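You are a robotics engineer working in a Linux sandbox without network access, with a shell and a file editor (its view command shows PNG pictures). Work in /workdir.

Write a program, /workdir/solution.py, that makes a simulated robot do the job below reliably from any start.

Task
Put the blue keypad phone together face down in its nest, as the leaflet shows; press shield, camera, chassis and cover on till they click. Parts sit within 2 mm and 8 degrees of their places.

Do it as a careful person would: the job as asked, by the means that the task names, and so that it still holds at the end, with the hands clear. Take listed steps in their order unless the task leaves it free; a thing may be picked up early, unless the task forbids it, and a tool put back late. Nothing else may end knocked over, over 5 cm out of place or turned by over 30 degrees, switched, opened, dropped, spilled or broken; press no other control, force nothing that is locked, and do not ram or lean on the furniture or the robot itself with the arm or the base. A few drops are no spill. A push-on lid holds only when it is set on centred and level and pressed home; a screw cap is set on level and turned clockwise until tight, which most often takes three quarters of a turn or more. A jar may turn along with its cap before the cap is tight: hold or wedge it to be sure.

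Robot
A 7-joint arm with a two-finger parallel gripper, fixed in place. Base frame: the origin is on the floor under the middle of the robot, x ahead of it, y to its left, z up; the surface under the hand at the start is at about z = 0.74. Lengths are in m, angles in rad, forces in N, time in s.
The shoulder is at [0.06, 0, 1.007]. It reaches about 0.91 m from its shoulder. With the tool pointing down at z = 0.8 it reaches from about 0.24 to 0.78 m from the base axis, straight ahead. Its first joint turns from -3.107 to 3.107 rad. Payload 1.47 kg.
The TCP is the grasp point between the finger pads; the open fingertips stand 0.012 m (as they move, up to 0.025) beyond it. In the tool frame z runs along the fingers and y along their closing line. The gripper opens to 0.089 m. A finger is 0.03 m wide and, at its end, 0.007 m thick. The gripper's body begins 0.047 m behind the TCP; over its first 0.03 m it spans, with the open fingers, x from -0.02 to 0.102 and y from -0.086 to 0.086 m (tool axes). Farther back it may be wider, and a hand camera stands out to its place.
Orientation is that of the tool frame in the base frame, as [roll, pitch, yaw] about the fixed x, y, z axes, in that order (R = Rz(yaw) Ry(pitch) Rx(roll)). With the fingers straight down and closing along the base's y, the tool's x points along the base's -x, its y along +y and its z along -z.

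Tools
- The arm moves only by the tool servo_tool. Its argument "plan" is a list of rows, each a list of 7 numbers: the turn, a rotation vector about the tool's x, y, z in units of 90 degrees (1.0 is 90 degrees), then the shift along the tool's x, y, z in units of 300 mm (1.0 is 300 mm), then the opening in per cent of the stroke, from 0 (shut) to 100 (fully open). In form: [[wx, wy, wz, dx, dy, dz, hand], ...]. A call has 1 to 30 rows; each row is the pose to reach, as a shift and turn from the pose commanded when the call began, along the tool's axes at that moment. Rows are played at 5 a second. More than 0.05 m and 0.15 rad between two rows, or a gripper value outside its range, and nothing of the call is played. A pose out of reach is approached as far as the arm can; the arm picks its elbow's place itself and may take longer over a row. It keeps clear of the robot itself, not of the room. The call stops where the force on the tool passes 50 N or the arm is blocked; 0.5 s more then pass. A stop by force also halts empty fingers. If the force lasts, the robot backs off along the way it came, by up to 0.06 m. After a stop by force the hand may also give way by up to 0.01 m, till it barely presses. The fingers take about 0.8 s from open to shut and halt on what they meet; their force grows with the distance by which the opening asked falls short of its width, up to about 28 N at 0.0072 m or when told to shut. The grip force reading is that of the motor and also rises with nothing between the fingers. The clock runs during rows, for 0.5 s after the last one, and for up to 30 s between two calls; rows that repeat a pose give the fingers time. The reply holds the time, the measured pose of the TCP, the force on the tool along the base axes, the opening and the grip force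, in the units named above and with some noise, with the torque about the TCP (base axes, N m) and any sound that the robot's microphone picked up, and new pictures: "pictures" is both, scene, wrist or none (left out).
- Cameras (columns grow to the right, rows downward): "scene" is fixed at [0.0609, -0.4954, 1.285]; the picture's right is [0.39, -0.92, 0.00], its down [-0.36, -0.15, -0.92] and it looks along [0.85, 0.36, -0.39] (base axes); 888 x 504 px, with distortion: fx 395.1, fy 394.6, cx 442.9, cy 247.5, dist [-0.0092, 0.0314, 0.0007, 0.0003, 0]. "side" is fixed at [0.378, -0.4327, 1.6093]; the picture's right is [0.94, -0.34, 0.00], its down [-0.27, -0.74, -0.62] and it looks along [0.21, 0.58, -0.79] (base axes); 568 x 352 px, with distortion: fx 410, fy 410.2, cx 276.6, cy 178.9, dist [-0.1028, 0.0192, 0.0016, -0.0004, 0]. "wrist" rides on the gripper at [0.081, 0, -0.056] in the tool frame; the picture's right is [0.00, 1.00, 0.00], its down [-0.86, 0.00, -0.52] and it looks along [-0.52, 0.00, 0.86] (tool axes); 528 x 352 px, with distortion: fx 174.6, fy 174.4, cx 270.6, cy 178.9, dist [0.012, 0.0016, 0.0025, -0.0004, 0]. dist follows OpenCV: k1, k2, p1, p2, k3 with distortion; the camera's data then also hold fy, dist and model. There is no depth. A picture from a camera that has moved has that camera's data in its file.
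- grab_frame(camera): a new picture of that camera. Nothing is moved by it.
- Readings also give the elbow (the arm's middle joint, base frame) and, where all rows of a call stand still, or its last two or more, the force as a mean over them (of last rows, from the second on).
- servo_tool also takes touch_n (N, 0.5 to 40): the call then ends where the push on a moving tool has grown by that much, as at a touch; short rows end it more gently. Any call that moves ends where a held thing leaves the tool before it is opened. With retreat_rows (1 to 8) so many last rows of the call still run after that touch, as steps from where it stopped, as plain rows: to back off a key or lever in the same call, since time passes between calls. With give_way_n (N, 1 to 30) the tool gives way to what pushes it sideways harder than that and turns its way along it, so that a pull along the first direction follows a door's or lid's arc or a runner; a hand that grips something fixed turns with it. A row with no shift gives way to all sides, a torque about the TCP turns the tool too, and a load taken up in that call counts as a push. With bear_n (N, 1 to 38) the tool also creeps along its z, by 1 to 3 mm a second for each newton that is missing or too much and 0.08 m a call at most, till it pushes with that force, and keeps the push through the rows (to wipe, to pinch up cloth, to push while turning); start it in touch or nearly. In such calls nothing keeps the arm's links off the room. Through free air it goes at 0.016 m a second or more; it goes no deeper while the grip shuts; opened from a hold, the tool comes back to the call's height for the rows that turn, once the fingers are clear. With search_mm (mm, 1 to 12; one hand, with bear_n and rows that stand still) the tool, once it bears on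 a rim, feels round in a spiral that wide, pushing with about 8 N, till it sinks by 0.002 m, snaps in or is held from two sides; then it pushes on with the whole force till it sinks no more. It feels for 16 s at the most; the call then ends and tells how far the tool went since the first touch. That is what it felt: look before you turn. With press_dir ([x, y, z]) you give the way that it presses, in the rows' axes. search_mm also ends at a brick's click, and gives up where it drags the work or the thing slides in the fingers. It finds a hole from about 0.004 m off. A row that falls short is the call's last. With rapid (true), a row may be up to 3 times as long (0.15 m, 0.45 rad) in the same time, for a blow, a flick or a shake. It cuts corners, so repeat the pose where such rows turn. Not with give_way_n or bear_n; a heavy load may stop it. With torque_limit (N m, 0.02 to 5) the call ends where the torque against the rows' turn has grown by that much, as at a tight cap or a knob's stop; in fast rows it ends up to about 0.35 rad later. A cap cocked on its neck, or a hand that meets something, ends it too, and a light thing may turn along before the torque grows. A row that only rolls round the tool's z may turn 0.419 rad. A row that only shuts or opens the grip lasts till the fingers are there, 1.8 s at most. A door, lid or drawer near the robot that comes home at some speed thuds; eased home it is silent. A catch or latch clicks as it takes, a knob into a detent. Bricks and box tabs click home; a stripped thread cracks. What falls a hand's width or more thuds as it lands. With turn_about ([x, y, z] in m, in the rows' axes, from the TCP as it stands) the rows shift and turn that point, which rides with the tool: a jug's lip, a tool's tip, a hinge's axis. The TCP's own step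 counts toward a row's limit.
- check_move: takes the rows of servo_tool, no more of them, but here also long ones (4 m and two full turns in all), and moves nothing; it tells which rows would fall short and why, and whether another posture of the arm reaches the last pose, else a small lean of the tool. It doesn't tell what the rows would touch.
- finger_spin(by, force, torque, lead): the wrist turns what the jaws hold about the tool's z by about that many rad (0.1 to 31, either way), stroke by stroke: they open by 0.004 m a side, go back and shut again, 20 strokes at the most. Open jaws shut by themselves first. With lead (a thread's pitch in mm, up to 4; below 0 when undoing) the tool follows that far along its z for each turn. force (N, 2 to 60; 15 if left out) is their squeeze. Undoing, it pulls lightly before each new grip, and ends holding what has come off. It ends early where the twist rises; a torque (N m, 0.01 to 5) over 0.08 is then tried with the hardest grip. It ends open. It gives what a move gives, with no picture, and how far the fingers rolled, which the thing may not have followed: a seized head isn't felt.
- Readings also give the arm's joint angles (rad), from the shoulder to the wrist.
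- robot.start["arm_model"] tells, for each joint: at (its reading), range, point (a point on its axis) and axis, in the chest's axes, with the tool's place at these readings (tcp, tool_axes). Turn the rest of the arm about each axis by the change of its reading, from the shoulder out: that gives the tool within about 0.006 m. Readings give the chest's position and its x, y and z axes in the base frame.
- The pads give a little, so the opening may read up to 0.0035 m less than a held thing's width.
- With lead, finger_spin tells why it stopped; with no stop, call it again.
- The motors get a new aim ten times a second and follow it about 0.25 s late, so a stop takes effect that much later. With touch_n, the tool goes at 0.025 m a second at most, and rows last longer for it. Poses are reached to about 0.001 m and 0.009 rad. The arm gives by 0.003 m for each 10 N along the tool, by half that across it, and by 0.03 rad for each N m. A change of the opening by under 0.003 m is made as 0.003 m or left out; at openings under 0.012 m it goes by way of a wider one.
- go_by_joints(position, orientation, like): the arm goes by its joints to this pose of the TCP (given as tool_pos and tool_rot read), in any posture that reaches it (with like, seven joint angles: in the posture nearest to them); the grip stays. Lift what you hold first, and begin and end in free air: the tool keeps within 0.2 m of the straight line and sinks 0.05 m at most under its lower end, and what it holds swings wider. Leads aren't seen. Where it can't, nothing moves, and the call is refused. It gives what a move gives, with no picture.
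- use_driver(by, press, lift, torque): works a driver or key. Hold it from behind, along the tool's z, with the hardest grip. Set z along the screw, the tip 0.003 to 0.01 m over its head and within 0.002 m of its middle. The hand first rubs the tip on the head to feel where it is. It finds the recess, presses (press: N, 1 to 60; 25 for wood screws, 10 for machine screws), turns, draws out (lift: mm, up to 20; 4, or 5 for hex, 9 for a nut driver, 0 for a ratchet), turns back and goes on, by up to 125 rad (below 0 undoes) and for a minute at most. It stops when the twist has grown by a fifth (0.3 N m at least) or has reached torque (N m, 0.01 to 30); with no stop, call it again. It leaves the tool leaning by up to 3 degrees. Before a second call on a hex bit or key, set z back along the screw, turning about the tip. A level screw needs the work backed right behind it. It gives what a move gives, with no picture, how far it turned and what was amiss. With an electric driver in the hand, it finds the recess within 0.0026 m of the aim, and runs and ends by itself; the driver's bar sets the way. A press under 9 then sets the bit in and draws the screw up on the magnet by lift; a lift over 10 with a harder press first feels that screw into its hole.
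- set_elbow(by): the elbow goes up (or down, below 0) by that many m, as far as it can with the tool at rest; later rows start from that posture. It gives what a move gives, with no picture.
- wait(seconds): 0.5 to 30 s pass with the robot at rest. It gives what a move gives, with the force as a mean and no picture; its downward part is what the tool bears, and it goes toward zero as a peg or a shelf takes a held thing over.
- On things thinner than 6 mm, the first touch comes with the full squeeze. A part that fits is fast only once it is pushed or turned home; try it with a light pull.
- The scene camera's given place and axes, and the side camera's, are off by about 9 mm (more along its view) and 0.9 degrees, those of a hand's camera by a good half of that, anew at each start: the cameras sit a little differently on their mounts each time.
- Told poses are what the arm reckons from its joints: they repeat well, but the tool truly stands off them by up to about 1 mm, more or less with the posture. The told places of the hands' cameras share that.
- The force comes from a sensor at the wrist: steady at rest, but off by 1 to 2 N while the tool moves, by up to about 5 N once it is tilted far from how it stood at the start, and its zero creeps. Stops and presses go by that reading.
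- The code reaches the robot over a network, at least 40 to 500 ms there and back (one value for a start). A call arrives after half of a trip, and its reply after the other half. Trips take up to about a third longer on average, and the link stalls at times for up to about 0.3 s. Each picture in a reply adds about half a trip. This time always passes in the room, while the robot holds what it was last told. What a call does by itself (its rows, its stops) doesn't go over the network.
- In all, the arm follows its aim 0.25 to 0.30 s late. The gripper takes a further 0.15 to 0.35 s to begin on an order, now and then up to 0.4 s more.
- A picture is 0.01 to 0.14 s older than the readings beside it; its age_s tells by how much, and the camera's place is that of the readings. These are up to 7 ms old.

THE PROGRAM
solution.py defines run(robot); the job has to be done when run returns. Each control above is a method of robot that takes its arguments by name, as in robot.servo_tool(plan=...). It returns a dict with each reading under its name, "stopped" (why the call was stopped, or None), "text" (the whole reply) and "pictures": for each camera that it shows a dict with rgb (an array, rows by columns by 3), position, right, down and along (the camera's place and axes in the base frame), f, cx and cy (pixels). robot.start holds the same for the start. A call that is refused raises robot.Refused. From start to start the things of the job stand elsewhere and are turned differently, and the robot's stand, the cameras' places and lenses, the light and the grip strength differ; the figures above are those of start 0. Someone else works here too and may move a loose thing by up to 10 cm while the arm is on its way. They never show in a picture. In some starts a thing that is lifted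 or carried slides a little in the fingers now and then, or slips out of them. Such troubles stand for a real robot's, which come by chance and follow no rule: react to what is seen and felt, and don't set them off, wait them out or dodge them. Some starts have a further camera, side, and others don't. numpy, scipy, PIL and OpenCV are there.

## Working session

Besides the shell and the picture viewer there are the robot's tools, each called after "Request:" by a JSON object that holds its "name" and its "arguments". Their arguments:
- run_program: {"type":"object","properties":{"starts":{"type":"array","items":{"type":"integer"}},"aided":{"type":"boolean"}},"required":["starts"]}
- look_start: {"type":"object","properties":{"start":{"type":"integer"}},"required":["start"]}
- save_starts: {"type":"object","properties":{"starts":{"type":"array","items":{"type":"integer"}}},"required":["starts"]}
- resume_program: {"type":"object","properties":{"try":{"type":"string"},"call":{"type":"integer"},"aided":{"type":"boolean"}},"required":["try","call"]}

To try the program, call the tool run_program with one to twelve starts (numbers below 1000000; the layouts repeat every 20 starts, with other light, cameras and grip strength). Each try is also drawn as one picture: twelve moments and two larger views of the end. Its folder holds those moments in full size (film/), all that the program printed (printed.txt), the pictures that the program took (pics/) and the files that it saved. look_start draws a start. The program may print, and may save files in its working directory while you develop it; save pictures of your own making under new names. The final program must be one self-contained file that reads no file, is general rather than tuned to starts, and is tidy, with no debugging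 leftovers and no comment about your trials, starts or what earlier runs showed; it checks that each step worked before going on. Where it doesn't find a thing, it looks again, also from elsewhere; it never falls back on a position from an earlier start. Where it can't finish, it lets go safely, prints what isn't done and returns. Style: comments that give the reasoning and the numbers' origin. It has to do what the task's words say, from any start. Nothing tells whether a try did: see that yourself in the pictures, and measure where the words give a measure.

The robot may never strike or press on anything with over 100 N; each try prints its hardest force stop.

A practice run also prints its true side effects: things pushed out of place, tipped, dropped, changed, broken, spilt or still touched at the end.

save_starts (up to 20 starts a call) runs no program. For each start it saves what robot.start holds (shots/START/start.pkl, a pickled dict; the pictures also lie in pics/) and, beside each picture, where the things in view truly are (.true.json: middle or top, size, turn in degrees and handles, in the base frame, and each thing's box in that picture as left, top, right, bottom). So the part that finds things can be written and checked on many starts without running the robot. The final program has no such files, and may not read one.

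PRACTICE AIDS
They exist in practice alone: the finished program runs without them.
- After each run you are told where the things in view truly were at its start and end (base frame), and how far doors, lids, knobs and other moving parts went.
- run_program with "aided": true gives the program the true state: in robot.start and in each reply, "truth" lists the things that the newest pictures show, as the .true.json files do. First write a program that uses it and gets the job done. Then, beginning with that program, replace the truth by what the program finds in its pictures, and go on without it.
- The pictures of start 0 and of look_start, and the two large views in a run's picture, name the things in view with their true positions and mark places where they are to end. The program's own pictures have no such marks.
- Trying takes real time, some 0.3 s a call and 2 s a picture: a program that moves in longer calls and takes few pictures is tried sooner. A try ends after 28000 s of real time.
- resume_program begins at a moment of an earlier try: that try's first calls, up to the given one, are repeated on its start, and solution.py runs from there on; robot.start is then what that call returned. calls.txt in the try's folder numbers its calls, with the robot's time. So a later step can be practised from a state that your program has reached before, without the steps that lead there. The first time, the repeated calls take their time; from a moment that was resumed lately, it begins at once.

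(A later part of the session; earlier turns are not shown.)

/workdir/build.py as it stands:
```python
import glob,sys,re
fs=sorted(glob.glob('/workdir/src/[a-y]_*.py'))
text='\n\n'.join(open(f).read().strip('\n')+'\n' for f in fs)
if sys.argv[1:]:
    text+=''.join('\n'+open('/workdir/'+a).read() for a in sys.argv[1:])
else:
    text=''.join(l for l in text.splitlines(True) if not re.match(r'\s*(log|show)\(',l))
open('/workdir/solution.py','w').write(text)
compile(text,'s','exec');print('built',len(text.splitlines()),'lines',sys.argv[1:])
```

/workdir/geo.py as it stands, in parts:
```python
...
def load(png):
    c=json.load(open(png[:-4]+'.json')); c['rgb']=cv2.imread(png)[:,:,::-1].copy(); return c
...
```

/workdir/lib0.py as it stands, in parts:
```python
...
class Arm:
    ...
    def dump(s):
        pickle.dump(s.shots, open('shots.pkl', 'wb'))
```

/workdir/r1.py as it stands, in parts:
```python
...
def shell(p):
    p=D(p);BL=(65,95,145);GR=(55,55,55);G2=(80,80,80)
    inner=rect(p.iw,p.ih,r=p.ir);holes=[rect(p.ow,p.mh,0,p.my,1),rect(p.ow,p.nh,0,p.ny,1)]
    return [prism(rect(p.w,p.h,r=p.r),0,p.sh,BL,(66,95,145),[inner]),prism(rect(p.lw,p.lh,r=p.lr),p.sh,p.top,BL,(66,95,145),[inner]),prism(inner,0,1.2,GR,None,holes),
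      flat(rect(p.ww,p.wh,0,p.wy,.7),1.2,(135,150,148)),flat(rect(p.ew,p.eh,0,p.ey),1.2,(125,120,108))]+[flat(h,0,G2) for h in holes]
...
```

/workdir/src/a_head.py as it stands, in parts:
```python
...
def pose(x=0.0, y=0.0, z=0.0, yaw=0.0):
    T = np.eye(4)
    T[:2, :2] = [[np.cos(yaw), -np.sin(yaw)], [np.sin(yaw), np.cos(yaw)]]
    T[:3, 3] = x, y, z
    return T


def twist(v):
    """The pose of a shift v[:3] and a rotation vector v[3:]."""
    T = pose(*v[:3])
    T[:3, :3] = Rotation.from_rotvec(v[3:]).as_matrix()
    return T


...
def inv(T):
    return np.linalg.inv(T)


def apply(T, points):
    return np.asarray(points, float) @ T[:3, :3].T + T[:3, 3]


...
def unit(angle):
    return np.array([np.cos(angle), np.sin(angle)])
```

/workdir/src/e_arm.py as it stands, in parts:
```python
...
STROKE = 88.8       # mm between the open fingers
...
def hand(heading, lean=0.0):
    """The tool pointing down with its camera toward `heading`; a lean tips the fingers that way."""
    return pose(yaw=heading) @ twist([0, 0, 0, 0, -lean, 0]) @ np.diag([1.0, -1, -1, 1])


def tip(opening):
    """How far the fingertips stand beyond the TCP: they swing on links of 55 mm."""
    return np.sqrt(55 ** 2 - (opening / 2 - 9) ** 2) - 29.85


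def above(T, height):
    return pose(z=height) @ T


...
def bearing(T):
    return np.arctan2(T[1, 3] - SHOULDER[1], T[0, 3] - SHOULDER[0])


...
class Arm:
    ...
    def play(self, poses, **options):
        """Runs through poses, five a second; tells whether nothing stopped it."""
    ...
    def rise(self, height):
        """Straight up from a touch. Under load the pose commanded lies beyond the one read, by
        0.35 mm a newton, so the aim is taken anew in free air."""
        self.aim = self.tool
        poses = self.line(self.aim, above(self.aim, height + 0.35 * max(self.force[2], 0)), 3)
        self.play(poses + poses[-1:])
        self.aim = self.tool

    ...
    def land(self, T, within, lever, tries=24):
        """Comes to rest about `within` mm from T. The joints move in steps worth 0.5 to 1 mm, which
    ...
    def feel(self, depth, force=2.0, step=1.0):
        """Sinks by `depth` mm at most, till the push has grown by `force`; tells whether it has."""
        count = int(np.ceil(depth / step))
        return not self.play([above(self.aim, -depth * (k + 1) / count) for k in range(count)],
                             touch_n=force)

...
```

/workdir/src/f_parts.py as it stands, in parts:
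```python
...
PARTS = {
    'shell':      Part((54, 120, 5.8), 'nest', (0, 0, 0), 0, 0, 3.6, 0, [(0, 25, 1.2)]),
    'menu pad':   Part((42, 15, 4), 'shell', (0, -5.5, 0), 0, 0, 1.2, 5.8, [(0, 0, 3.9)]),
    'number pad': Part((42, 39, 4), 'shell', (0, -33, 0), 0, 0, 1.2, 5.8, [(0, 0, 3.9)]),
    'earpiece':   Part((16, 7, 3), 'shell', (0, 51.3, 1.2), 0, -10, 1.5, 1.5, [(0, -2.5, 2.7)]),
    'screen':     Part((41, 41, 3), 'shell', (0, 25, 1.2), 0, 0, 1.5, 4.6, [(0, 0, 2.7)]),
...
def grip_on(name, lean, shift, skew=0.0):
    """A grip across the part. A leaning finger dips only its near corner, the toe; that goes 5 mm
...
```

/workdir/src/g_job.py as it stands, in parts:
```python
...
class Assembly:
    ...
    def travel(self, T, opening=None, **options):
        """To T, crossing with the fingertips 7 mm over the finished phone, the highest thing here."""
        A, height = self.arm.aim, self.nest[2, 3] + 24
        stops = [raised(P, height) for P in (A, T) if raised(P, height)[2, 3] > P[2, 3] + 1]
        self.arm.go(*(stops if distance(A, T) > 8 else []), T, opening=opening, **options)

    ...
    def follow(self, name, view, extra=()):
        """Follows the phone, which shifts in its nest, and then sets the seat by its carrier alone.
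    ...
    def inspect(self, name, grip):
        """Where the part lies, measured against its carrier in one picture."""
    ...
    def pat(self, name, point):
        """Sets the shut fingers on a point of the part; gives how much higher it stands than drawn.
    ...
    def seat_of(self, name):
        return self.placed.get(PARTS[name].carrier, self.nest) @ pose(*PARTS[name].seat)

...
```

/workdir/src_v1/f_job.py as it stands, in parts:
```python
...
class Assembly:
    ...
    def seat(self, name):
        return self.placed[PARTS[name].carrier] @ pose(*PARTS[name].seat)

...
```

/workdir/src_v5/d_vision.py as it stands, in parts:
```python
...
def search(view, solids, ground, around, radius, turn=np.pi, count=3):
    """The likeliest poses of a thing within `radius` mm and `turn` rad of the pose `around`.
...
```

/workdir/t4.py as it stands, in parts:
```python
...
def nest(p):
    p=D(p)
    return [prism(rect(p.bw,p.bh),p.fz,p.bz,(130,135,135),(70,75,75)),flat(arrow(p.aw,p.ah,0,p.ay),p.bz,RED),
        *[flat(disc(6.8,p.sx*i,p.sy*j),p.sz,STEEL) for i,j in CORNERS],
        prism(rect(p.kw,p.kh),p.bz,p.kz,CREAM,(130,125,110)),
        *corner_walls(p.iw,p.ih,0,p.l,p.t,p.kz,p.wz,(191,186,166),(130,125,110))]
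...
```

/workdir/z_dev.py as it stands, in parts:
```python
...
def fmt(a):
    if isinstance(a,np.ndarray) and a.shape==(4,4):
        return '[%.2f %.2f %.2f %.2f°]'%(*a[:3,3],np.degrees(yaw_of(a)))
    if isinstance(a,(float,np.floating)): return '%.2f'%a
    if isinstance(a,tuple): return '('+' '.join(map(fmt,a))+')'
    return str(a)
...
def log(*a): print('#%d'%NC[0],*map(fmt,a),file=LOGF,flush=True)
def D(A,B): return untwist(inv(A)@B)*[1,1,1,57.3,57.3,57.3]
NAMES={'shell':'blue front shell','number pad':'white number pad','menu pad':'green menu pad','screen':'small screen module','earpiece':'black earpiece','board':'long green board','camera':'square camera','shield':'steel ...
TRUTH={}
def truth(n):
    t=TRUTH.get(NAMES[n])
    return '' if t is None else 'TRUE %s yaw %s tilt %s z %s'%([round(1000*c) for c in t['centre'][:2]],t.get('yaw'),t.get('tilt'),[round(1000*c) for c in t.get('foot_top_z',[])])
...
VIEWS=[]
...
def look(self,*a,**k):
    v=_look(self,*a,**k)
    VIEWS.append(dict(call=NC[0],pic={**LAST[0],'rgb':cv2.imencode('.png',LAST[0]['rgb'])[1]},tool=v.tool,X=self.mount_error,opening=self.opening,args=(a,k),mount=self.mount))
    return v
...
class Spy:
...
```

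View /tmp/m.png

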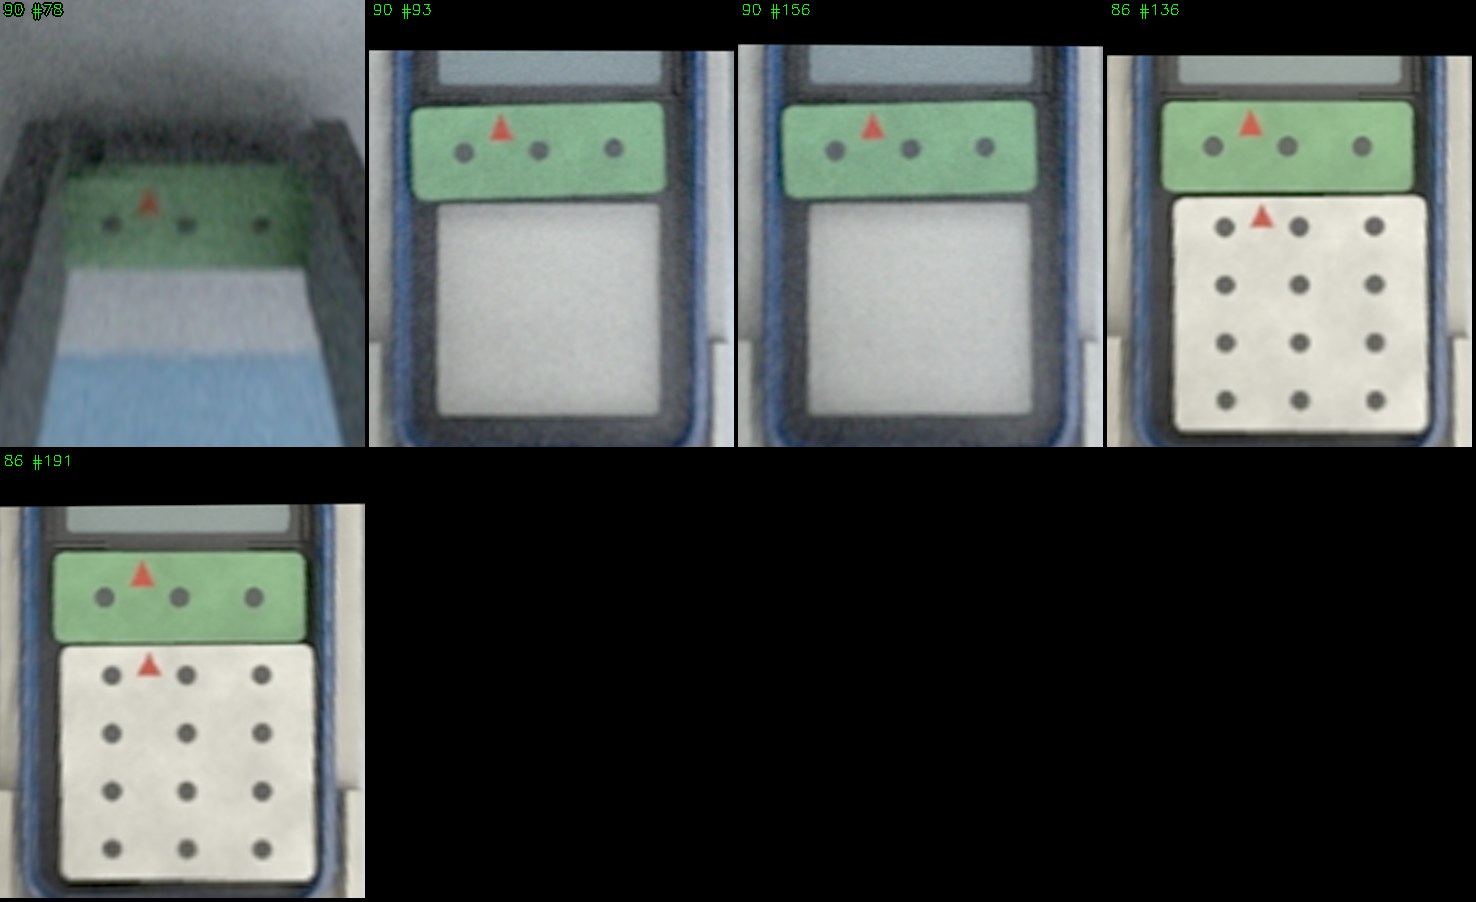

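```bash
cd /workdir && grep -A6 "## recheck" runs/029*/log.txt | grep -E "RESULT" | grep -oE "tilt [0-9]+" | sort | uniq -c; cat > cmp.py <<'EOF'
import re,sys,glob,numpy as np
from collections import defaultdict
def stats(runs):
    R=defaultdict(list)
    for d in sorted(sum([glob.glob(f'runs/{a}*') for a in runs],[])):
        name=None
        for l in open(d+'/log.txt'):
            m=re.search(r'INSTALL (.*) t=',l)
            if m: name=m.group(1)
            m=re.search(r'RESULT \S+ \[(.*?)\]',l)
            if m and name: R[name].append(list(map(float,m.group(1).split())));name=None
    return {n:np.array(v) for n,v in R.items()}
S=[stats(a.split(',')) for a in sys.argv[1:]]
for n in S[0]:
    print('%-10s'%n,' || '.join('n%2d x %5.2f±%.2f y %5.2f±%.2f yaw %5.2f±%.2f'%(len(s[n]),*np.c_[s[n].mean(0),s[n].std(0)].ravel()) for s in S))
EOF
python cmp.py 019,020,021 029; grep -h "set down" runs/029*/log.txt | cut -c1-100
```

```text
     40 tilt 0
      1 tilt 2
      1 tilt 5
shell      n20 x -0.02±0.19 y  0.10±0.21 yaw -0.18±0.15 || n10 x  0.03±0.23 y  0.02±0.19 yaw -0.04±0.19
menu pad   n20 x -0.02±0.17 y  0.22±0.26 yaw  0.11±0.36 || n10 x -0.90±0.66 y  0.20±0.31 yaw  0.37±0.84
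number pad n20 x -0.12±0.18 y -0.39±0.30 yaw -0.11±0.53 || n 8 x  0.15±0.36 y -0.40±0.14 yaw -0.07±0.54
earpiece   n20 x -0.20±0.26 y  0.79±0.21 yaw  0.15±0.30 || n 7 x -0.17±0.24 y  0.94±0.20 yaw -0.31±0.56
screen     n20 x -0.28±0.31 y  0.75±1.54 yaw  0.17±0.28 || n 7 x -0.37±0.11 y  0.39±0.34 yaw  0.14±0.37
board      n20 x -0.07±0.57 y  0.50±0.57 yaw  0.30±0.41 || n 7 x -0.40±0.31 y  0.34±0.43 yaw  0.25±0.39
camera     n20 x -0.04±0.24 y -0.29±0.29 yaw  0.07±1.65 || n 7 x -0.07±0.10 y -0.47±0.12 yaw  1.07±1.07
shield     n19 x  0.12±0.21 y -0.03±0.21 yaw -0.46±0.50 || n 7 x  0.02±0.13 y -0.13±0.23 yaw -0.10±0.54
motor      n19 x  0.25±0.27 y -0.09±0.25 yaw -0.03±0.07 || n 7 x  0.08±0.19 y  0.12±0.19 yaw  0.01±0.04
torch      n19 x -0.08±0.32 y -0.22±0.30 yaw  0.02±0.64 || n 7 x -0.09±0.11 y -0.19±0.29 yaw  0.29±0.75
SIM        n19 x  0.09±0.33 y  0.09±0.28 yaw -0.33±0.54 || n 7 x  0.17±0.19 y -0.01±0.25 yaw -0.37±0.30
speaker    n19 x  0.05±0.18 y  0.25±0.29 yaw -0.21±0.58 || n 7 x  0.10±0.27 y  0.22±0.23 yaw -0.31±0.34
chassis    n19 x  0.02±0.34 y  0.91±0.82 yaw  0.25±0.36 || n 7 x  0.10±0.22 y  0.33±0.40 yaw  0.07±0.43
battery    n19 x -0.08±0.21 y -0.10±0.23 yaw  0.01±0.34 || n 7 x -0.06±0.16 y -0.21±0.23 yaw -0.34±0.32
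cover      n19 x -0.50±0.37 y -0.00±0.26 yaw -0.33±0.58 || n 7 x -0.54±0.30 y  0.21±0.22 yaw -0.44±0.23
#448   set down [ 0.11  0.03  3.   -0.08] [ 0.1  0.1 -0.3] True
#523   set down [ 0.32  0.21  3.3  -0.2 ] [-0.5  0.3 -0.3] True
#438   set down [ 0.14 -0.21  3.19 -0.03] [0.2 0.  0. ] True
#507   set down [ 0.4  -0.13  3.26  0.22] [ 0.  -0.1  0.1] True
#479   set down [0.36 0.07 2.41 0.25] [ 0.  -0.1 -0.4] True
#565   set down [-0.13  0.25  3.42  0.22] [-0.2  0.1 -0.1] True
#454   set down [ 0.11  0.13  2.37 -0.07] [ 0.2  0.3 -0.2] True
#520   set down [-0.05 -0.01  3.28 -0.06] [0.5 0.1 0.5] True
#497   set down [0.15 0.01 3.09 0.12] [0.  0.2 0.1] True
#566   set down [ 0.33 -0.04  3.   -0.07] [0.4 0.1 0.8] True
#456   set down [ 0.34 -0.08  2.7   0.09] [-0.5 -0.9  0.3] True
#527   set down [ 0.48  0.07  3.87 -0.06] [-0.2 -1.1  0.3] True
#409   set down [0.02 0.29 2.8  0.04] [ 0.4  0.7 -0.1] True
#488   set down [0.22 0.16 3.26 0.1 ] [0.  0.4 0. ] True
```

```bash
cd /workdir && cat x_peek.py | head -40; head -30 x_drop.py; grep -B2 -A8 "## recheck" runs/029*/log.txt | grep -E "RESULT.*tilt [1-9]" | cut -c1-140; grep -E "^(8[0-9]|9[0-9]|100) " runs/029_start90/calls.txt | tr '\n' ';'
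```

```text
import numpy as np, pickle
def run(robot):
    s=robot.start
    print('tool',s['tool_pos'],s['tool_rot'],s['opening'],s['contact_force'])
    def peek(tag):
        r=robot.grab_frame(camera='wrist')
        print(tag,' | '.join('%s %s %s t%s %s'%(t['name'].split()[-1],[round(1000*c) for c in t['centre']],t.get('yaw'),t.get('tilt'),[round(1000*c) for c in t.get('foot_top_z')]) for t in r.get('truth') or [] if any(k in t['name'] for k in ('chassis','sim','speaker','shell','green board'))))
    peek('hover')
    for w in (54.6,59):
        r=robot.servo_tool(plan=[[0,0,0,0,0,0,100*w/88.8]]*5)
        print(r['tool_pos'],r['opening'],r['grip_force'],r['contact_force'],r['stopped'])
        peek(w)
def drop_run(self):
    self.find_nest(); self.calibrate()
    self.spots = dict.fromkeys(PARTS, self.nest @ pose(0, -150, REST)); self.survey(42)
    arm=self.arm
    for name,n in (('screen',24),('number pad',12),('speaker',12),('SIM',12),('battery',12),('shield',12)):
        self.seat=T0=self.spots[name]; grip=self.plan_grip(name,T0); T=T0; pred=None
        for k in range(n+1):
            try:
                top=self.top_view(name,T,grip,PARTS[name].size[0]+14)
                like,_,T=max(self.matches(name,top,T,14,0.4),key=lambda m:m[0],default=(0,0,T))
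                if pred is not None: log('DROP',name.replace(' ',''),var,like,*D(pred,T)[[0,1,5]],op,gf)
                if like<0.5 or k==n: break
                self.pick(name,T,grip,top)
                goal=above(T0,9)@inv(self.load.held)
                self.travel(goal); arm.land(goal,0.7,5); pred=arm.tool@self.load.held
                var=(0.6,1.5,3,5)[k%4]
                arm.grip(grip.width+var); op,gf=arm.opening-grip.width,arm.reply['grip_force']
                if var<5: arm.grip(grip.width+5)
                self.load=None; T=T0
                arm.go(above(arm.aim,8),step=3)
            except Hitch as why:
                log('hitch',name,why); self.load=None; self.back_off(name); break
Assembly.run=drop_run
show=lambda *a:None
Arm.look=_look
runs/029_start78/log.txt-#200   RESULT 0.91 [-0.51  0.12 -0.23] 0.54 TRUE [633, 47] yaw -90.0 tilt 5 z [754, 759]
runs/029_start85/log.txt-#240   RESULT 0.91 [-0.1  -0.35 -1.89] 1.06 TRUE [605, 46] yaw -91.0 tilt 2 z [754, 760]
80 173.8 s servo_tool;81 175.4 s servo_tool;82 177.0 s servo_tool;83 178.6 s servo_tool;84 180.2 s servo_tool;85 181.8 s servo_tool;86 183.4 s servo_tool;87 185.0 s servo_tool;88 186.6 s servo_tool;89 188.1 s servo_tool;90 189.7 s servo_tool;91 191.5 s servo_tool;92 193.7 s servo_tool;93 193.8 s grab_frame;94 198.0 s servo_tool;95 199.6 s servo_tool;96 201.2 s servo_tool;97 202.8 s servo_tool;98 203.8 s servo_tool;99 206.3 s servo_tool;100 208.3 s servo_tool;
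```

```bash
cd /workdir && cat > x_rub.py <<'EOF'
import pickle,glob
RUN,NAME,VARS=RUBCFG
def run(robot):
    robot=Spy(robot)
    job=Assembly(robot);arm=job.arm
    s=pickle.load(open(f'/workdir/runs/{RUN}/states.pkl','rb'))[NAME]
    job.__dict__.update(s['job']);arm.mount,arm.mount_error=s['arm']['mount'],s['arm']['mount_error']
    job.seat=job.seat_of(NAME);grip=grip_on(NAME,0,0)
    for k,(force,over,at) in enumerate(VARS+[(0,0,0)]):
        T=job.inspect(NAME,grip)
        h=job.pat(NAME,T@pose(*PARTS[NAME].pats[-1]))
        print('state',D(job.seat,T)[[0,1,5]],'pat %.2f'%(h-np.median(job.levels)),truth(NAME)[-30:],'shell',D(job.nest,job.placed['shell'])[[0,1,5]])
        if not force: break
        d=job.seat[:3,3]-T[:3,3];d/=np.linalg.norm(d)
        if at: arm.rise(4);job.pat(NAME,pose(*(at*d))@T@pose(*PARTS[NAME].pats[-1]))
        p0=arm.tool[:3,3].copy();fs=[]
        arm.play([arm.aim]*4,bear_n=force)
        for i in range(int(over/2)):
            arm.play([pose(*(t*2*d))@arm.aim for t in (.25,.5,.75,1,1)],bear_n=force)
            fs.append('%.1f:%.1f/%.1f z%.1f'%((arm.tool[:3,3]-p0)@d,arm.force@d,arm.force[2],arm.tool[2,3]-p0[2]))
        print('rub',force,over,at,*fs)
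        arm.rise(8)
EOF
echo "RUBCFG=('029_start90','menu pad',[(3,6,0),(8,6,0),(3,6,10),(1.5,6,0)])" > x_cfg.py; python build.py z_dev.py x_cfg.py x_rub.py
```

```text
built 1384 lines ['z_dev.py', 'x_cfg.py', 'x_rub.py']
```

Request:
{"name": "resume_program", "arguments": {"try": "029_start90", "call": 93, "aided": true}}

```text
start 90: the program ran to its end; ended at 305 s after 63 calls; force stops 1, the hardest at 50 N; side effects: kp nav is still touched; picture: runs/030_start90/film.png
truly, at the start (base frame, m): blue front shell middle [0.548, 0.066, 0.756], turned -83.0 degrees; white number pad middle [0.668, -0.287, 0.755], turned -100.0 degrees; green menu pad middle [0.533, -0.191, 0.755], turned -100.0 degrees; long green board middle [0.525, 0.241, 0.754], turned -83.0 degrees; small screen module middle [0.682, -0.213, 0.754], turned -100.0 degrees; ringer speaker middle [0.52, -0.265, 0.755], turned -100.0 degrees; yellow sim card middle [0.507, -0.336, 0.753], turned -100.0 degrees; small grey battery middle [0.679, 0.092, 0.756], turned -83.0 degrees; steel board shield middle [0.655, -0.363, 0.755], turned -100.0 degrees; rear chassis middle [0.537, 0.154, 0.757], turned -83.0 degrees; blue battery cover middle [0.662, 0.221, 0.756], turned 7.0 degrees; module rest middle [0.597, -0.279, 0.746], turned -100.0 degrees
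truly, at the end (base frame, m): blue front shell middle [0.639, -0.055, 0.759], turned -88.0 degrees; white number pad middle [0.668, -0.287, 0.755], turned -100.0 degrees; green menu pad middle [0.634, -0.054, 0.758], turned -88.0 degrees; long green board middle [0.525, 0.241, 0.754], turned -83.0 degrees; small screen module middle [0.682, -0.213, 0.754], turned -100.0 degrees; ringer speaker middle [0.52, -0.265, 0.755], turned -100.0 degrees; yellow sim card middle [0.507, -0.336, 0.753], turned -100.0 degrees; small grey battery middle [0.679, 0.092, 0.756], turned -83.0 degrees; steel board shield middle [0.655, -0.363, 0.755], turned -100.0 degrees; rear chassis middle [0.537, 0.154, 0.757], turned -83.0 degrees; blue battery cover middle [0.662, 0.221, 0.756], turned 7.0 degrees; housing rest middle [0.591, 0.161, 0.746], turned -83.0 degrees; module rest middle [0.597, -0.279, 0.746], turned -100.0 degrees; leaflet middle [0.872, 0.028, 0.873], turned -96.0 degrees
state [-1.66 -0.18  1.56] pat 0.94  yaw -88.0 tilt 2 z [754, 759] shell [ 0.11  0.46 -0.04]
rub 3 6 0 0.3:-1.8/2.6 z-0.1 2.9:-2.0/2.8 z-0.2 5.7:-2.3/2.4 z-0.2
state [-1.65 -0.16  1.68] pat 1.00  yaw -88.0 tilt 2 z [754, 759] shell [ 0.23  0.35 -0.05]
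rub 8 6 0 0.1:-2.3/7.2 z-0.3 0.7:-3.5/7.3 z-0.4 2.3:-4.9/7.4 z-0.3
state [-1.5   0.02  1.75] pat 0.96  yaw -88.0 tilt 2 z [754, 759] shell [ 0.54  0.26 -0.06]
rub 3 6 10 0.1:-0.8/2.4 z0.0 0.2:-3.6/2.4 z-0.8 0.3:-4.8/2.2 z-0.8
state [ 1.04 -0.76  2.2 ] pat 2.00  yaw -85.0 tilt 2 z [756, 760] shell [2.38 0.18 2.09]
rub 1.5 6 0 2.6:0.9/0.8 z-0.1 4.9:0.3/1.1 z-0.2 5.3:-1.0/2.5 z-0.3
state [-0.91  0.27 -0.66] pat 1.84  yaw -88.0 tilt 2 z [755, 760] shell [ 1.79 -0.06  2.78]
```

```bash
cd /workdir && grep -E "STOP|TEXT|PAT" runs/030_start90/log.txt | cut -c1-260; tail -32 runs/030_start90/calls.txt | tr '\n' ';' | sed 's/servo_tool//g'; cat >> cmp.py <<'EOF'
EOF
cat > bias.py <<'EOF'
import re,sys,glob,numpy as np
from collections import defaultdict
R=defaultdict(list)
for d in sorted(sum([glob.glob(f'runs/{a}*') for a in sys.argv[1:]],[])):
    name=None
    for l in open(d+'/log.txt'):
        m=re.search(r'INSTALL (.*) t=',l)
        if m: name=m.group(1);sc=None;wh=[0,0,0]
        m=re.search(r'score \S+ \[(.*?)\]',l)
        if m: sc=np.array(list(map(float,m.group(1).split())))[[0,1,5]]
        m=re.search(r'whole \S+ \S+ \[(.*?)\]',l)
        if m and sc is not None: wh=list(map(float,m.group(1).split()))
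        if 'RESULT' in l and name: R[name].append([*sc,*wh]);name=None
for n,v in R.items():
    v=np.array(v);med=np.median(v,0);sd=1.48*np.median(abs(v-med),0)
    print('%-10s n%2d vs aim: x %5.2f±%.2f y %5.2f±%.2f yaw %5.2f±%.2f | phone shift x %5.2f±%.2f y %5.2f±%.2f yaw %5.2f±%.2f'%(n,len(v),*np.c_[med,sd].ravel()))
EOF
python bias.py 019 020 021 029
```

```text
#8   PAT 0.98 0.04 [-0.6  0.5  2. ]
#20   PAT 1.03 0.04 [-0.6  0.4  1.7]
#33   PAT 1.00 0.04 [0.  0.4 1.7]
#39   PAT 0.84 0.04 [-0.6  0.1  2. ]
#41 STOP stopped in row 5: the force on the tool passed its limit at 50 N (the readings are from after the stop); the commanded pose is now the measured one
#51   PAT 2.03 0.04 [-1.   1.   2.1]
#63   PAT 1.87 0.04 [-0.4  0.7  1.9]
125 251.1 s ;126 252.2 s ;127 253.8 s ;128 255.2 s ;129 256.8 s ;130 258.3 s ;131 260.3 s ;132 261.3 s ;133 262.6 s ;134 264.2 s ;135 265.8 s ;136 267.3 s ;137 269.1 s ;138 273.1 s ;139 273.1 s grab_frame;140 277.7 s ;141 279.3 s ;142 280.9 s ;143 282.1 s ;144 283.1 s ;145 284.5 s ;146 286.1 s ;147 287.7 s ;148 289.3 s ;149 291.1 s ;150 294.9 s ;151 294.9 s grab_frame;152 299.4 s ;153 300.9 s ;154 302.6 s ;155 304.2 s ;156 305.2 s ;Traceback (most recent call last):
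  File "/workdir/bias.py", line 13, in <module>
    if 'RESULT' in l and name: R[name].append([*sc,*wh]);name=None
                                              ^^^^^^^^^
TypeError: Value after * must be an iterable, not NoneType
```

```bash
cd /workdir && sed -i "s/if 'RESULT' in l and name:/if 'RESULT' in l and name and sc is not None:/" bias.py && python bias.py 020 021 029; cat > x_rub.py <<'EOF'
import pickle,glob
RUN,NAME,VARS=RUBCFG
def run(robot):
    robot=Spy(robot)
    job=Assembly(robot);arm=job.arm
    s=pickle.load(open(f'/workdir/runs/{RUN}/states.pkl','rb'))[NAME]
    job.__dict__.update(s['job']);arm.mount,arm.mount_error=s['arm']['mount'],s['arm']['mount_error']
    job.seat=job.seat_of(NAME);grip=grip_on(NAME,0,0)
    for k,(force,over) in enumerate(VARS+[(0,0)]):
        T=job.inspect(NAME,grip)
        h=job.pat(NAME,T@pose(*PARTS[NAME].pats[-1]))-np.median(job.levels)
        print('state',D(job.seat,T)[[0,1,5]],'pat %.2f'%h,truth(NAME)[-30:],'shell',D(job.nest,job.placed['shell'])[[0,1,5]])
        if not force or h<0.4: break
        d=job.seat[:3,3]-T[:3,3];d/=np.linalg.norm(d)
        p0=arm.tool[:3,3].copy();fs=[];last=3
        for f in range(8,force+1,5):
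            side = 0.15 * arm.force[:2] - 0.07 * (f - last) * unit(bearing(arm.aim));last=f
            arm.play([pose(*(side * k / 3)) @ arm.aim for k in (1, 2, 3, 3)],bear_n=f)
            fs.append('%.1f:%.1f/%.1f z%.1f'%((arm.tool[:3,3]-p0)@d,arm.force@d,arm.force[2],arm.tool[2,3]-p0[2]))
        for i in range(over):
            arm.play([pose(*(t*1*d))@arm.aim for t in (.5,1,1)],bear_n=force)
            fs.append('%.1f:%.1f/%.1f z%.1f'%((arm.tool[:3,3]-p0)@d,arm.force@d,arm.force[2],arm.tool[2,3]-p0[2]))
        print('rub',force,over,*fs)
        arm.rise(8)
EOF
echo "RUBCFG=('029_start90','menu pad',[(13,0),(23,0),(33,0),(18,3)])" > x_cfg.py; python build.py z_dev.py x_cfg.py x_rub.py
```

```text
shell      n20 vs aim: x  0.04±0.16 y  0.08±0.18 yaw -0.03±0.13 | phone shift x  0.00±0.00 y  0.00±0.00 yaw  0.00±0.00
menu pad   n20 vs aim: x -0.30±0.53 y  0.18±0.43 yaw  0.16±0.55 | phone shift x -0.01±0.21 y -0.04±0.10 yaw -0.07±0.15
number pad n18 vs aim: x  0.17±0.40 y -0.17±0.16 yaw  0.10±0.39 | phone shift x  0.10±0.13 y  0.09±0.10 yaw  0.17±0.08
earpiece   n17 vs aim: x -0.02±0.24 y  0.91±0.24 yaw  0.01±0.34 | phone shift x  0.09±0.22 y  0.05±0.12 yaw  0.00±0.04
screen     n17 vs aim: x -0.30±0.16 y  0.31±0.52 yaw  0.11±0.28 | phone shift x -0.01±0.13 y  0.00±0.09 yaw -0.05±0.09
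board      n17 vs aim: x -0.23±0.19 y  0.26±0.61 yaw  0.41±0.25 | phone shift x  0.00±0.00 y  0.00±0.00 yaw  0.00±0.00
camera     n17 vs aim: x  0.03±0.43 y -0.34±0.25 yaw  0.42±1.58 | phone shift x  0.05±0.15 y  0.01±0.16 yaw -0.03±0.04
shield     n16 vs aim: x  0.04±0.23 y -0.07±0.30 yaw -0.28±0.41 | phone shift x  0.01±0.14 y  0.03±0.19 yaw  0.08±0.08
motor      n16 vs aim: x  0.06±0.19 y -0.04±0.25 yaw  0.00±0.00 | phone shift x -0.01±0.19 y  0.01±0.17 yaw  0.01±0.06
torch      n16 vs aim: x -0.12±0.35 y -0.15±0.23 yaw  0.18±0.87 | phone shift x  0.02±0.15 y -0.02±0.24 yaw  0.02±0.13
SIM        n16 vs aim: x -0.05±0.21 y  0.06±0.27 yaw -0.10±0.33 | phone shift x -0.20±0.29 y -0.01±0.07 yaw  0.22±0.26
speaker    n16 vs aim: x  0.08±0.21 y  0.13±0.39 yaw -0.21±0.39 | phone shift x -0.01±0.22 y -0.04±0.20 yaw -0.01±0.15
chassis    n16 vs aim: x -0.01±0.34 y  0.73±0.50 yaw  0.21±0.45 | phone shift x  0.00±0.00 y  0.00±0.00 yaw  0.00±0.00
battery    n16 vs aim: x -0.01±0.20 y -0.08±0.20 yaw -0.14±0.20 | phone shift x  0.14±0.14 y  0.10±0.06 yaw  0.03±0.02
cover      n16 vs aim: x -0.58±0.26 y  0.11±0.20 yaw -0.43±0.26 | phone shift x  0.00±0.00 y  0.00±0.00 yaw  0.00±0.00
built 1386 lines ['z_dev.py', 'x_cfg.py', 'x_rub.py']
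```

Request:
{"name": "resume_program", "arguments": {"try": "029_start90", "call": 93, "aided": true}}

```text
start 90: the program ran to its end; ended at 297 s after 58 calls; force stops 0; side effects: kp nav is still touched; picture: runs/031_start90/film.png
truly, at the start (base frame, m): blue front shell middle [0.548, 0.066, 0.756], turned -83.0 degrees; white number pad middle [0.668, -0.287, 0.755], turned -100.0 degrees; green menu pad middle [0.533, -0.191, 0.755], turned -100.0 degrees; long green board middle [0.525, 0.241, 0.754], turned -83.0 degrees; small screen module middle [0.682, -0.213, 0.754], turned -100.0 degrees; ringer speaker middle [0.52, -0.265, 0.755], turned -100.0 degrees; yellow sim card middle [0.507, -0.336, 0.753], turned -100.0 degrees; small grey battery middle [0.679, 0.092, 0.756], turned -83.0 degrees; steel board shield middle [0.655, -0.363, 0.755], turned -100.0 degrees; rear chassis middle [0.537, 0.154, 0.757], turned -83.0 degrees; blue battery cover middle [0.662, 0.221, 0.756], turned 7.0 degrees; module rest middle [0.597, -0.279, 0.746], turned -100.0 degrees
truly, at the end (base frame, m): blue front shell middle [0.639, -0.053, 0.757], turned -90.0 degrees; white number pad middle [0.668, -0.287, 0.755], turned -100.0 degrees; green menu pad middle [0.634, -0.051, 0.757], turned -91.0 degrees; long green board middle [0.525, 0.241, 0.754], turned -83.0 degrees; small screen module middle [0.682, -0.213, 0.754], turned -100.0 degrees; ringer speaker middle [0.52, -0.265, 0.755], turned -100.0 degrees; yellow sim card middle [0.507, -0.336, 0.753], turned -100.0 degrees; small grey battery middle [0.679, 0.092, 0.756], turned -83.0 degrees; steel board shield middle [0.655, -0.363, 0.755], turned -100.0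 degrees; rear chassis middle [0.537, 0.154, 0.757], turned -83.0 degrees; blue battery cover middle [0.662, 0.221, 0.756], turned 7.0 degrees; housing rest middle [0.591, 0.161, 0.746], turned -83.0 degrees; module rest middle [0.597, -0.279, 0.746], turned -100.0 degrees; leaflet middle [0.872, 0.028, 0.873], turned -96.0 degrees
state [-1.68 -0.14  1.74] pat 0.97  yaw -92.0 tilt 2 z [754, 759] shell [ 0.12  0.32 -0.02]
rub 13 0 0.1:-1.2/8.6 z-0.4 0.2:-0.7/13.5 z-0.5
state [-2.05  0.46 -1.86] pat 0.95  yaw -92.0 tilt 2 z [754, 759] shell [-0.54 -0.38 -0.09]
rub 23 0 0.0:-0.7/8.5 z-0.3 -0.1:0.5/13.2 z-0.5 0.0:0.3/17.8 z-0.6 -0.1:0.7/23.9 z-0.6
state [-1.84  0.51 -1.94] pat 1.29  yaw -92.0 tilt 2 z [754, 759] shell [-0.49 -0.26  0.02]
rub 33 0 0.0:-0.4/8.6 z-0.3 0.1:0.1/12.6 z-0.4 0.0:0.8/18.1 z-0.7 0.0:1.4/23.8 z-0.8 0.1:1.0/26.7 z-0.8 0.1:1.5/34.0 z-0.9
state [-1.77  0.41 -1.72] pat 0.97  yaw -91.0 tilt 2 z [754, 759] shell [-0.63 -0.31 -0.04]
rub 18 3 0.0:-0.2/7.9 z-0.2 0.1:0.2/13.2 z-0.4 0.2:0.4/17.5 z-0.5 0.3:-0.9/17.0 z-0.5 0.3:-1.7/18.0 z-0.6 0.4:-3.0/18.9 z-0.6
state [-1.75  0.35 -1.53] pat 0.99  yaw -91.0 tilt 2 z [754, 759] shell [-0.19 -0.15  0.03]
```

```bash
cd /workdir && cat > x_probe.py <<'EOF'
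import pickle,glob
RUN,NAME='029_start86','number pad'
def run(robot):
    robot=Spy(robot)
    job=Assembly(robot);arm=job.arm
    s=pickle.load(open(f'/workdir/runs/{RUN}/states.pkl','rb'))[NAME]
    job.__dict__.update(s['job']);arm.mount,arm.mount_error=s['arm']['mount'],s['arm']['mount_error']
    job.seat=job.seat_of(NAME);grip=grip_on(NAME,0,0)
    T=job.inspect(NAME,grip)
    print(TRUTH[NAMES[NAME]],TRUTH[NAMES['menu pad']],TRUTH[NAMES['shell']])
    print(fmt(T),fmt(job.placed['shell']),fmt(job.placed['menu pad']))
    for p in ((0,-11),(0,0),(0,11),(-4,0),(4,0),(0,29)):
        h=job.pat(NAME,T@pose(*p,3.9))-np.median(job.levels);arm.rise(6)
        print(p,'%.2f'%h)
    for x,y,l in ((0,-33,0.3),(0,-50,0.3),(0,-14,0.3)):
        job.travel(job.over(apply(job.nest,(x,y,0)),job.nest@hand(Q,l),14),STROKE);arm.look()
    job.travel(job.nest@pose(0,-33,40)@hand(Q,0),STROKE);arm.look()
    pickle.dump(VIEWS,open('views.pkl','wb'))
EOF
python build.py z_dev.py x_probe.py
```

```text
built 1378 lines ['z_dev.py', 'x_probe.py']
```

Request:
{"name": "resume_program", "arguments": {"try": "029_start86", "call": 173, "aided": true}}

```text
start 86: the program ran to its end; ended at 464 s after 46 calls; force stops 0; side effects: none; picture: runs/032_start86/film.png
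truly, at the start (base frame, m): blue front shell middle [0.263, 0.562, 0.756], turned -65.0 degrees; white number pad middle [0.614, 0.436, 0.755], turned -36.0 degrees; green menu pad middle [0.47, 0.354, 0.755], turned -36.0 degrees; long green board middle [0.19, 0.722, 0.754], turned -65.0 degrees; small screen module middle [0.553, 0.479, 0.754], turned -36.0 degrees; white torch module middle [0.596, 0.354, 0.755], turned -36.0 degrees; coin motor middle [0.638, 0.324, 0.755], turned -36.0 degrees; ringer speaker middle [0.531, 0.311, 0.755], turned -36.0 degrees; yellow sim card middle [0.59, 0.269, 0.753], turned -36.0 degrees; small grey battery middle [0.381, 0.625, 0.756], turned -65.0 degrees; steel board shield middle [0.677, 0.391, 0.755], turned -36.0 degrees; rear chassis middle [0.227, 0.642, 0.757], turned -65.0 degrees; blue battery cover middle [0.327, 0.743, 0.756], turned 25.0 degrees; housing rest middle [0.277, 0.665, 0.746], turned -65.0 degrees
truly, at the end (base frame, m): blue front shell middle [0.453, 0.52, 0.757], turned -45.0 degrees; white number pad middle [0.431, 0.495, 0.757], turned -45.0 degrees; green menu pad middle [0.45, 0.517, 0.756], turned -45.0 degrees; long green board middle [0.19, 0.722, 0.754], turned -65.0 degrees; small screen module middle [0.553, 0.479, 0.754], turned -36.0 degrees; black earpiece middle [0.51, 0.415, 0.754], turned -36.0 degrees; white torch module middle [0.596, 0.354, 0.755], turned -36.0 degrees; coin motor middle [0.638, 0.324, 0.755], turned -36.0 degrees; ringer speaker middle [0.531, 0.311, 0.755], turned -36.0 degrees; yellow sim card middle [0.59, 0.269, 0.753], turned -36.0 degrees; small grey battery middle [0.381, 0.625, 0.756], turned -65.0 degrees; steel board shield middle [0.677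, 0.391, 0.755], turned -36.0 degrees; square camera middle [0.553, 0.385, 0.755], turned -36.0 degrees; rear chassis middle [0.227, 0.642, 0.757], turned -65.0 degrees; blue battery cover middle [0.327, 0.743, 0.756], turned 25.0 degrees; module rest middle [0.576, 0.374, 0.746], turned -36.0 degrees
{'name': 'white number pad', 'centre': [0.431, 0.496, 0.757], 'size': [0.042, 0.039, 0.004], 'yaw': -45.0, 'tilt': 2, 'foot_top_z': [0.754, 0.76]} {'name': 'green menu pad', 'centre': [0.45, 0.517, 0.756], 'size': [0.042, 0.015, 0.004], 'yaw': -45.0, 'tilt': 0, 'foot_top_z': [0.754, 0.758]} {'name': 'blue front shell', 'centre': [0.454, 0.521, 0.757], 'size': [0.054, 0.12, 0.006], 'yaw': -45.0, 'tilt': 0, 'foot_top_z': [0.754, 0.76]}
[431.03 496.74 754.22 -44.69°] [454.45 520.54 754.22 -44.87°] [449.95 517.66 754.22 -45.04°]
(0, -11) 0.91
(0, 0) 0.94
(0, 11) 1.04
(-4, 0) 0.83
(4, 0) 0.83
(0, 29) -0.14
```

```bash
cd /workdir
cat > x_rub.py <<'EOF'
import pickle,glob
RUN,NAME,VARS=RUBCFG
def run(robot):
    robot=Spy(robot)
    job=Assembly(robot);arm=job.arm
    s=pickle.load(open(f'/workdir/runs/{RUN}/states.pkl','rb'))[NAME]
    job.__dict__.update(s['job']);arm.mount,arm.mount_error=s['arm']['mount'],s['arm']['mount_error']
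    job.seat=job.seat_of(NAME);grip=grip_on(NAME,0,0)
    for k,(kind,force,over,tilt) in enumerate(VARS+[(0,0,0,0)]):
        T=job.inspect(NAME,grip)
        h=job.pat(NAME,T@pose(*PARTS[NAME].pats[-1]))-np.median(job.levels);arm.rise(8)
        print('state',D(job.seat,T)[[0,1,5]],'pat %.2f'%h,truth(NAME)[-30:],'shell',D(job.nest,job.placed['shell'])[[0,1,5]])
        if not force or h<0.4: break
        d=T[:3,0]
        # toe of a tilted hand at x=start
        start={'rub':-14,'gap':-22.0,'wall':-23.8}[kind]
        toe=T@pose(start,0,6.5)
        P=toe@twist([0,0,0,0,-tilt,0])@pose(15,0,tip(0))@hand(0)
        job.travel(above(P,3),0);arm.land(P,0.2,1);arm.feel(5,1.5,0.6)
        tp=lambda:apply(inv(T)@arm.tool,(-15,0,tip(0)))
        fs=['%.1f z%.1f'%(tp()[0],tp()[2])]
        for i in range(int(over/2)):
            arm.play([pose(*(t*2*d))@arm.aim for t in (.25,.5,.75,1,1)],bear_n=force,press_dir=(-arm.aim[2,:3]).tolist())
            fs.append('| %.1f z%.1f %.1f/%.1f'%(tp()[0],tp()[2],arm.force@d,arm.force[2]))
        print(kind,force,over,tilt,*fs)
        arm.rise(8)
EOF
echo "RUBCFG=('029_start90','menu pad',[('rub',8,12,0.15),('gap',3,6,0.35),('wall',2,8,0.35)])" > x_cfg.py; python build.py z_dev.py x_cfg.py x_rub.py
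```

```text
built 1388 lines ['z_dev.py', 'x_cfg.py', 'x_rub.py']
```

Request:
{"name": "resume_program", "arguments": {"try": "029_start90", "call": 93, "aided": true}}

```text
start 90: the program ran to its end; ended at 314 s after 66 calls; force stops 0; side effects: none; picture: runs/033_start90/film.png
truly, at the start (base frame, m): blue front shell middle [0.548, 0.066, 0.756], turned -83.0 degrees; white number pad middle [0.668, -0.287, 0.755], turned -100.0 degrees; green menu pad middle [0.533, -0.191, 0.755], turned -100.0 degrees; long green board middle [0.525, 0.241, 0.754], turned -83.0 degrees; small screen module middle [0.682, -0.213, 0.754], turned -100.0 degrees; ringer speaker middle [0.52, -0.265, 0.755], turned -100.0 degrees; yellow sim card middle [0.507, -0.336, 0.753], turned -100.0 degrees; small grey battery middle [0.679, 0.092, 0.756], turned -83.0 degrees; steel board shield middle [0.655, -0.363, 0.755], turned -100.0 degrees; rear chassis middle [0.537, 0.154, 0.757], turned -83.0 degrees; blue battery cover middle [0.662, 0.221, 0.756], turned 7.0 degrees; module rest middle [0.597, -0.279, 0.746], turned -100.0 degrees
truly, at the end (base frame, m): blue front shell middle [0.639, -0.053, 0.757], turned -90.0 degrees; white number pad middle [0.668, -0.287, 0.755], turned -100.0 degrees; green menu pad middle [0.633, -0.056, 0.757], turned -90.0 degrees; long green board middle [0.525, 0.241, 0.754], turned -83.0 degrees; small screen module middle [0.682, -0.213, 0.754], turned -100.0 degrees; ringer speaker middle [0.52, -0.265, 0.755], turned -100.0 degrees; yellow sim card middle [0.507, -0.336, 0.753], turned -100.0 degrees; small grey battery middle [0.679, 0.092, 0.756], turned -83.0 degrees; steel board shield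 middle [0.655, -0.363, 0.755], turned -100.0 degrees; rear chassis middle [0.537, 0.154, 0.757], turned -83.0 degrees; blue battery cover middle [0.662, 0.221, 0.756], turned 7.0 degrees; housing rest middle [0.591, 0.161, 0.746], turned -83.0 degrees; module rest middle [0.597, -0.279, 0.746], turned -100.0 degrees; leaflet middle [0.872, 0.028, 0.873], turned -96.0 degrees
state [-1.67 -0.15  1.74] pat 1.03  yaw -88.0 tilt 2 z [754, 760] shell [ 0.11  0.32 -0.05]
rub 8 12 0.15 -14.0 z5.1 | -13.9 z4.8 -3.8/8.9 | -13.5 z4.9 -4.4/8.0 | -12.1 z4.6 -5.1/7.5 | -9.5 z4.7 -4.8/7.3 | -7.6 z4.6 -5.1/7.4 | -5.9 z4.4 -5.6/8.9
state [-1.47  0.    1.81] pat 0.91  yaw -88.0 tilt 2 z [754, 760] shell [ 0.02  0.48 -0.07]
gap 3 6 0.35 -22.0 z3.4 | -21.0 z2.8 -2.9/4.0 | -18.3 z2.8 -2.9/2.5 | -18.1 z2.8 -4.2/2.9
state [3.14 0.21 0.72] pat 1.04  yaw -91.0 tilt 2 z [754, 760] shell [ 0.55 -0.1  -0.27]
wall 2 8 0.35 -23.8 z2.8 | -23.7 z2.7 -3.4/2.6 | -21.6 z3.6 -4.1/2.5 | -18.6 z3.7 -1.8/2.6 | -15.4 z4.0 -0.3/2.0
state [2.97 0.36 0.3 ] pat 1.27  yaw -90.0 tilt 2 z [754, 760] shell [ 0.53 -0.04 -0.28]
```

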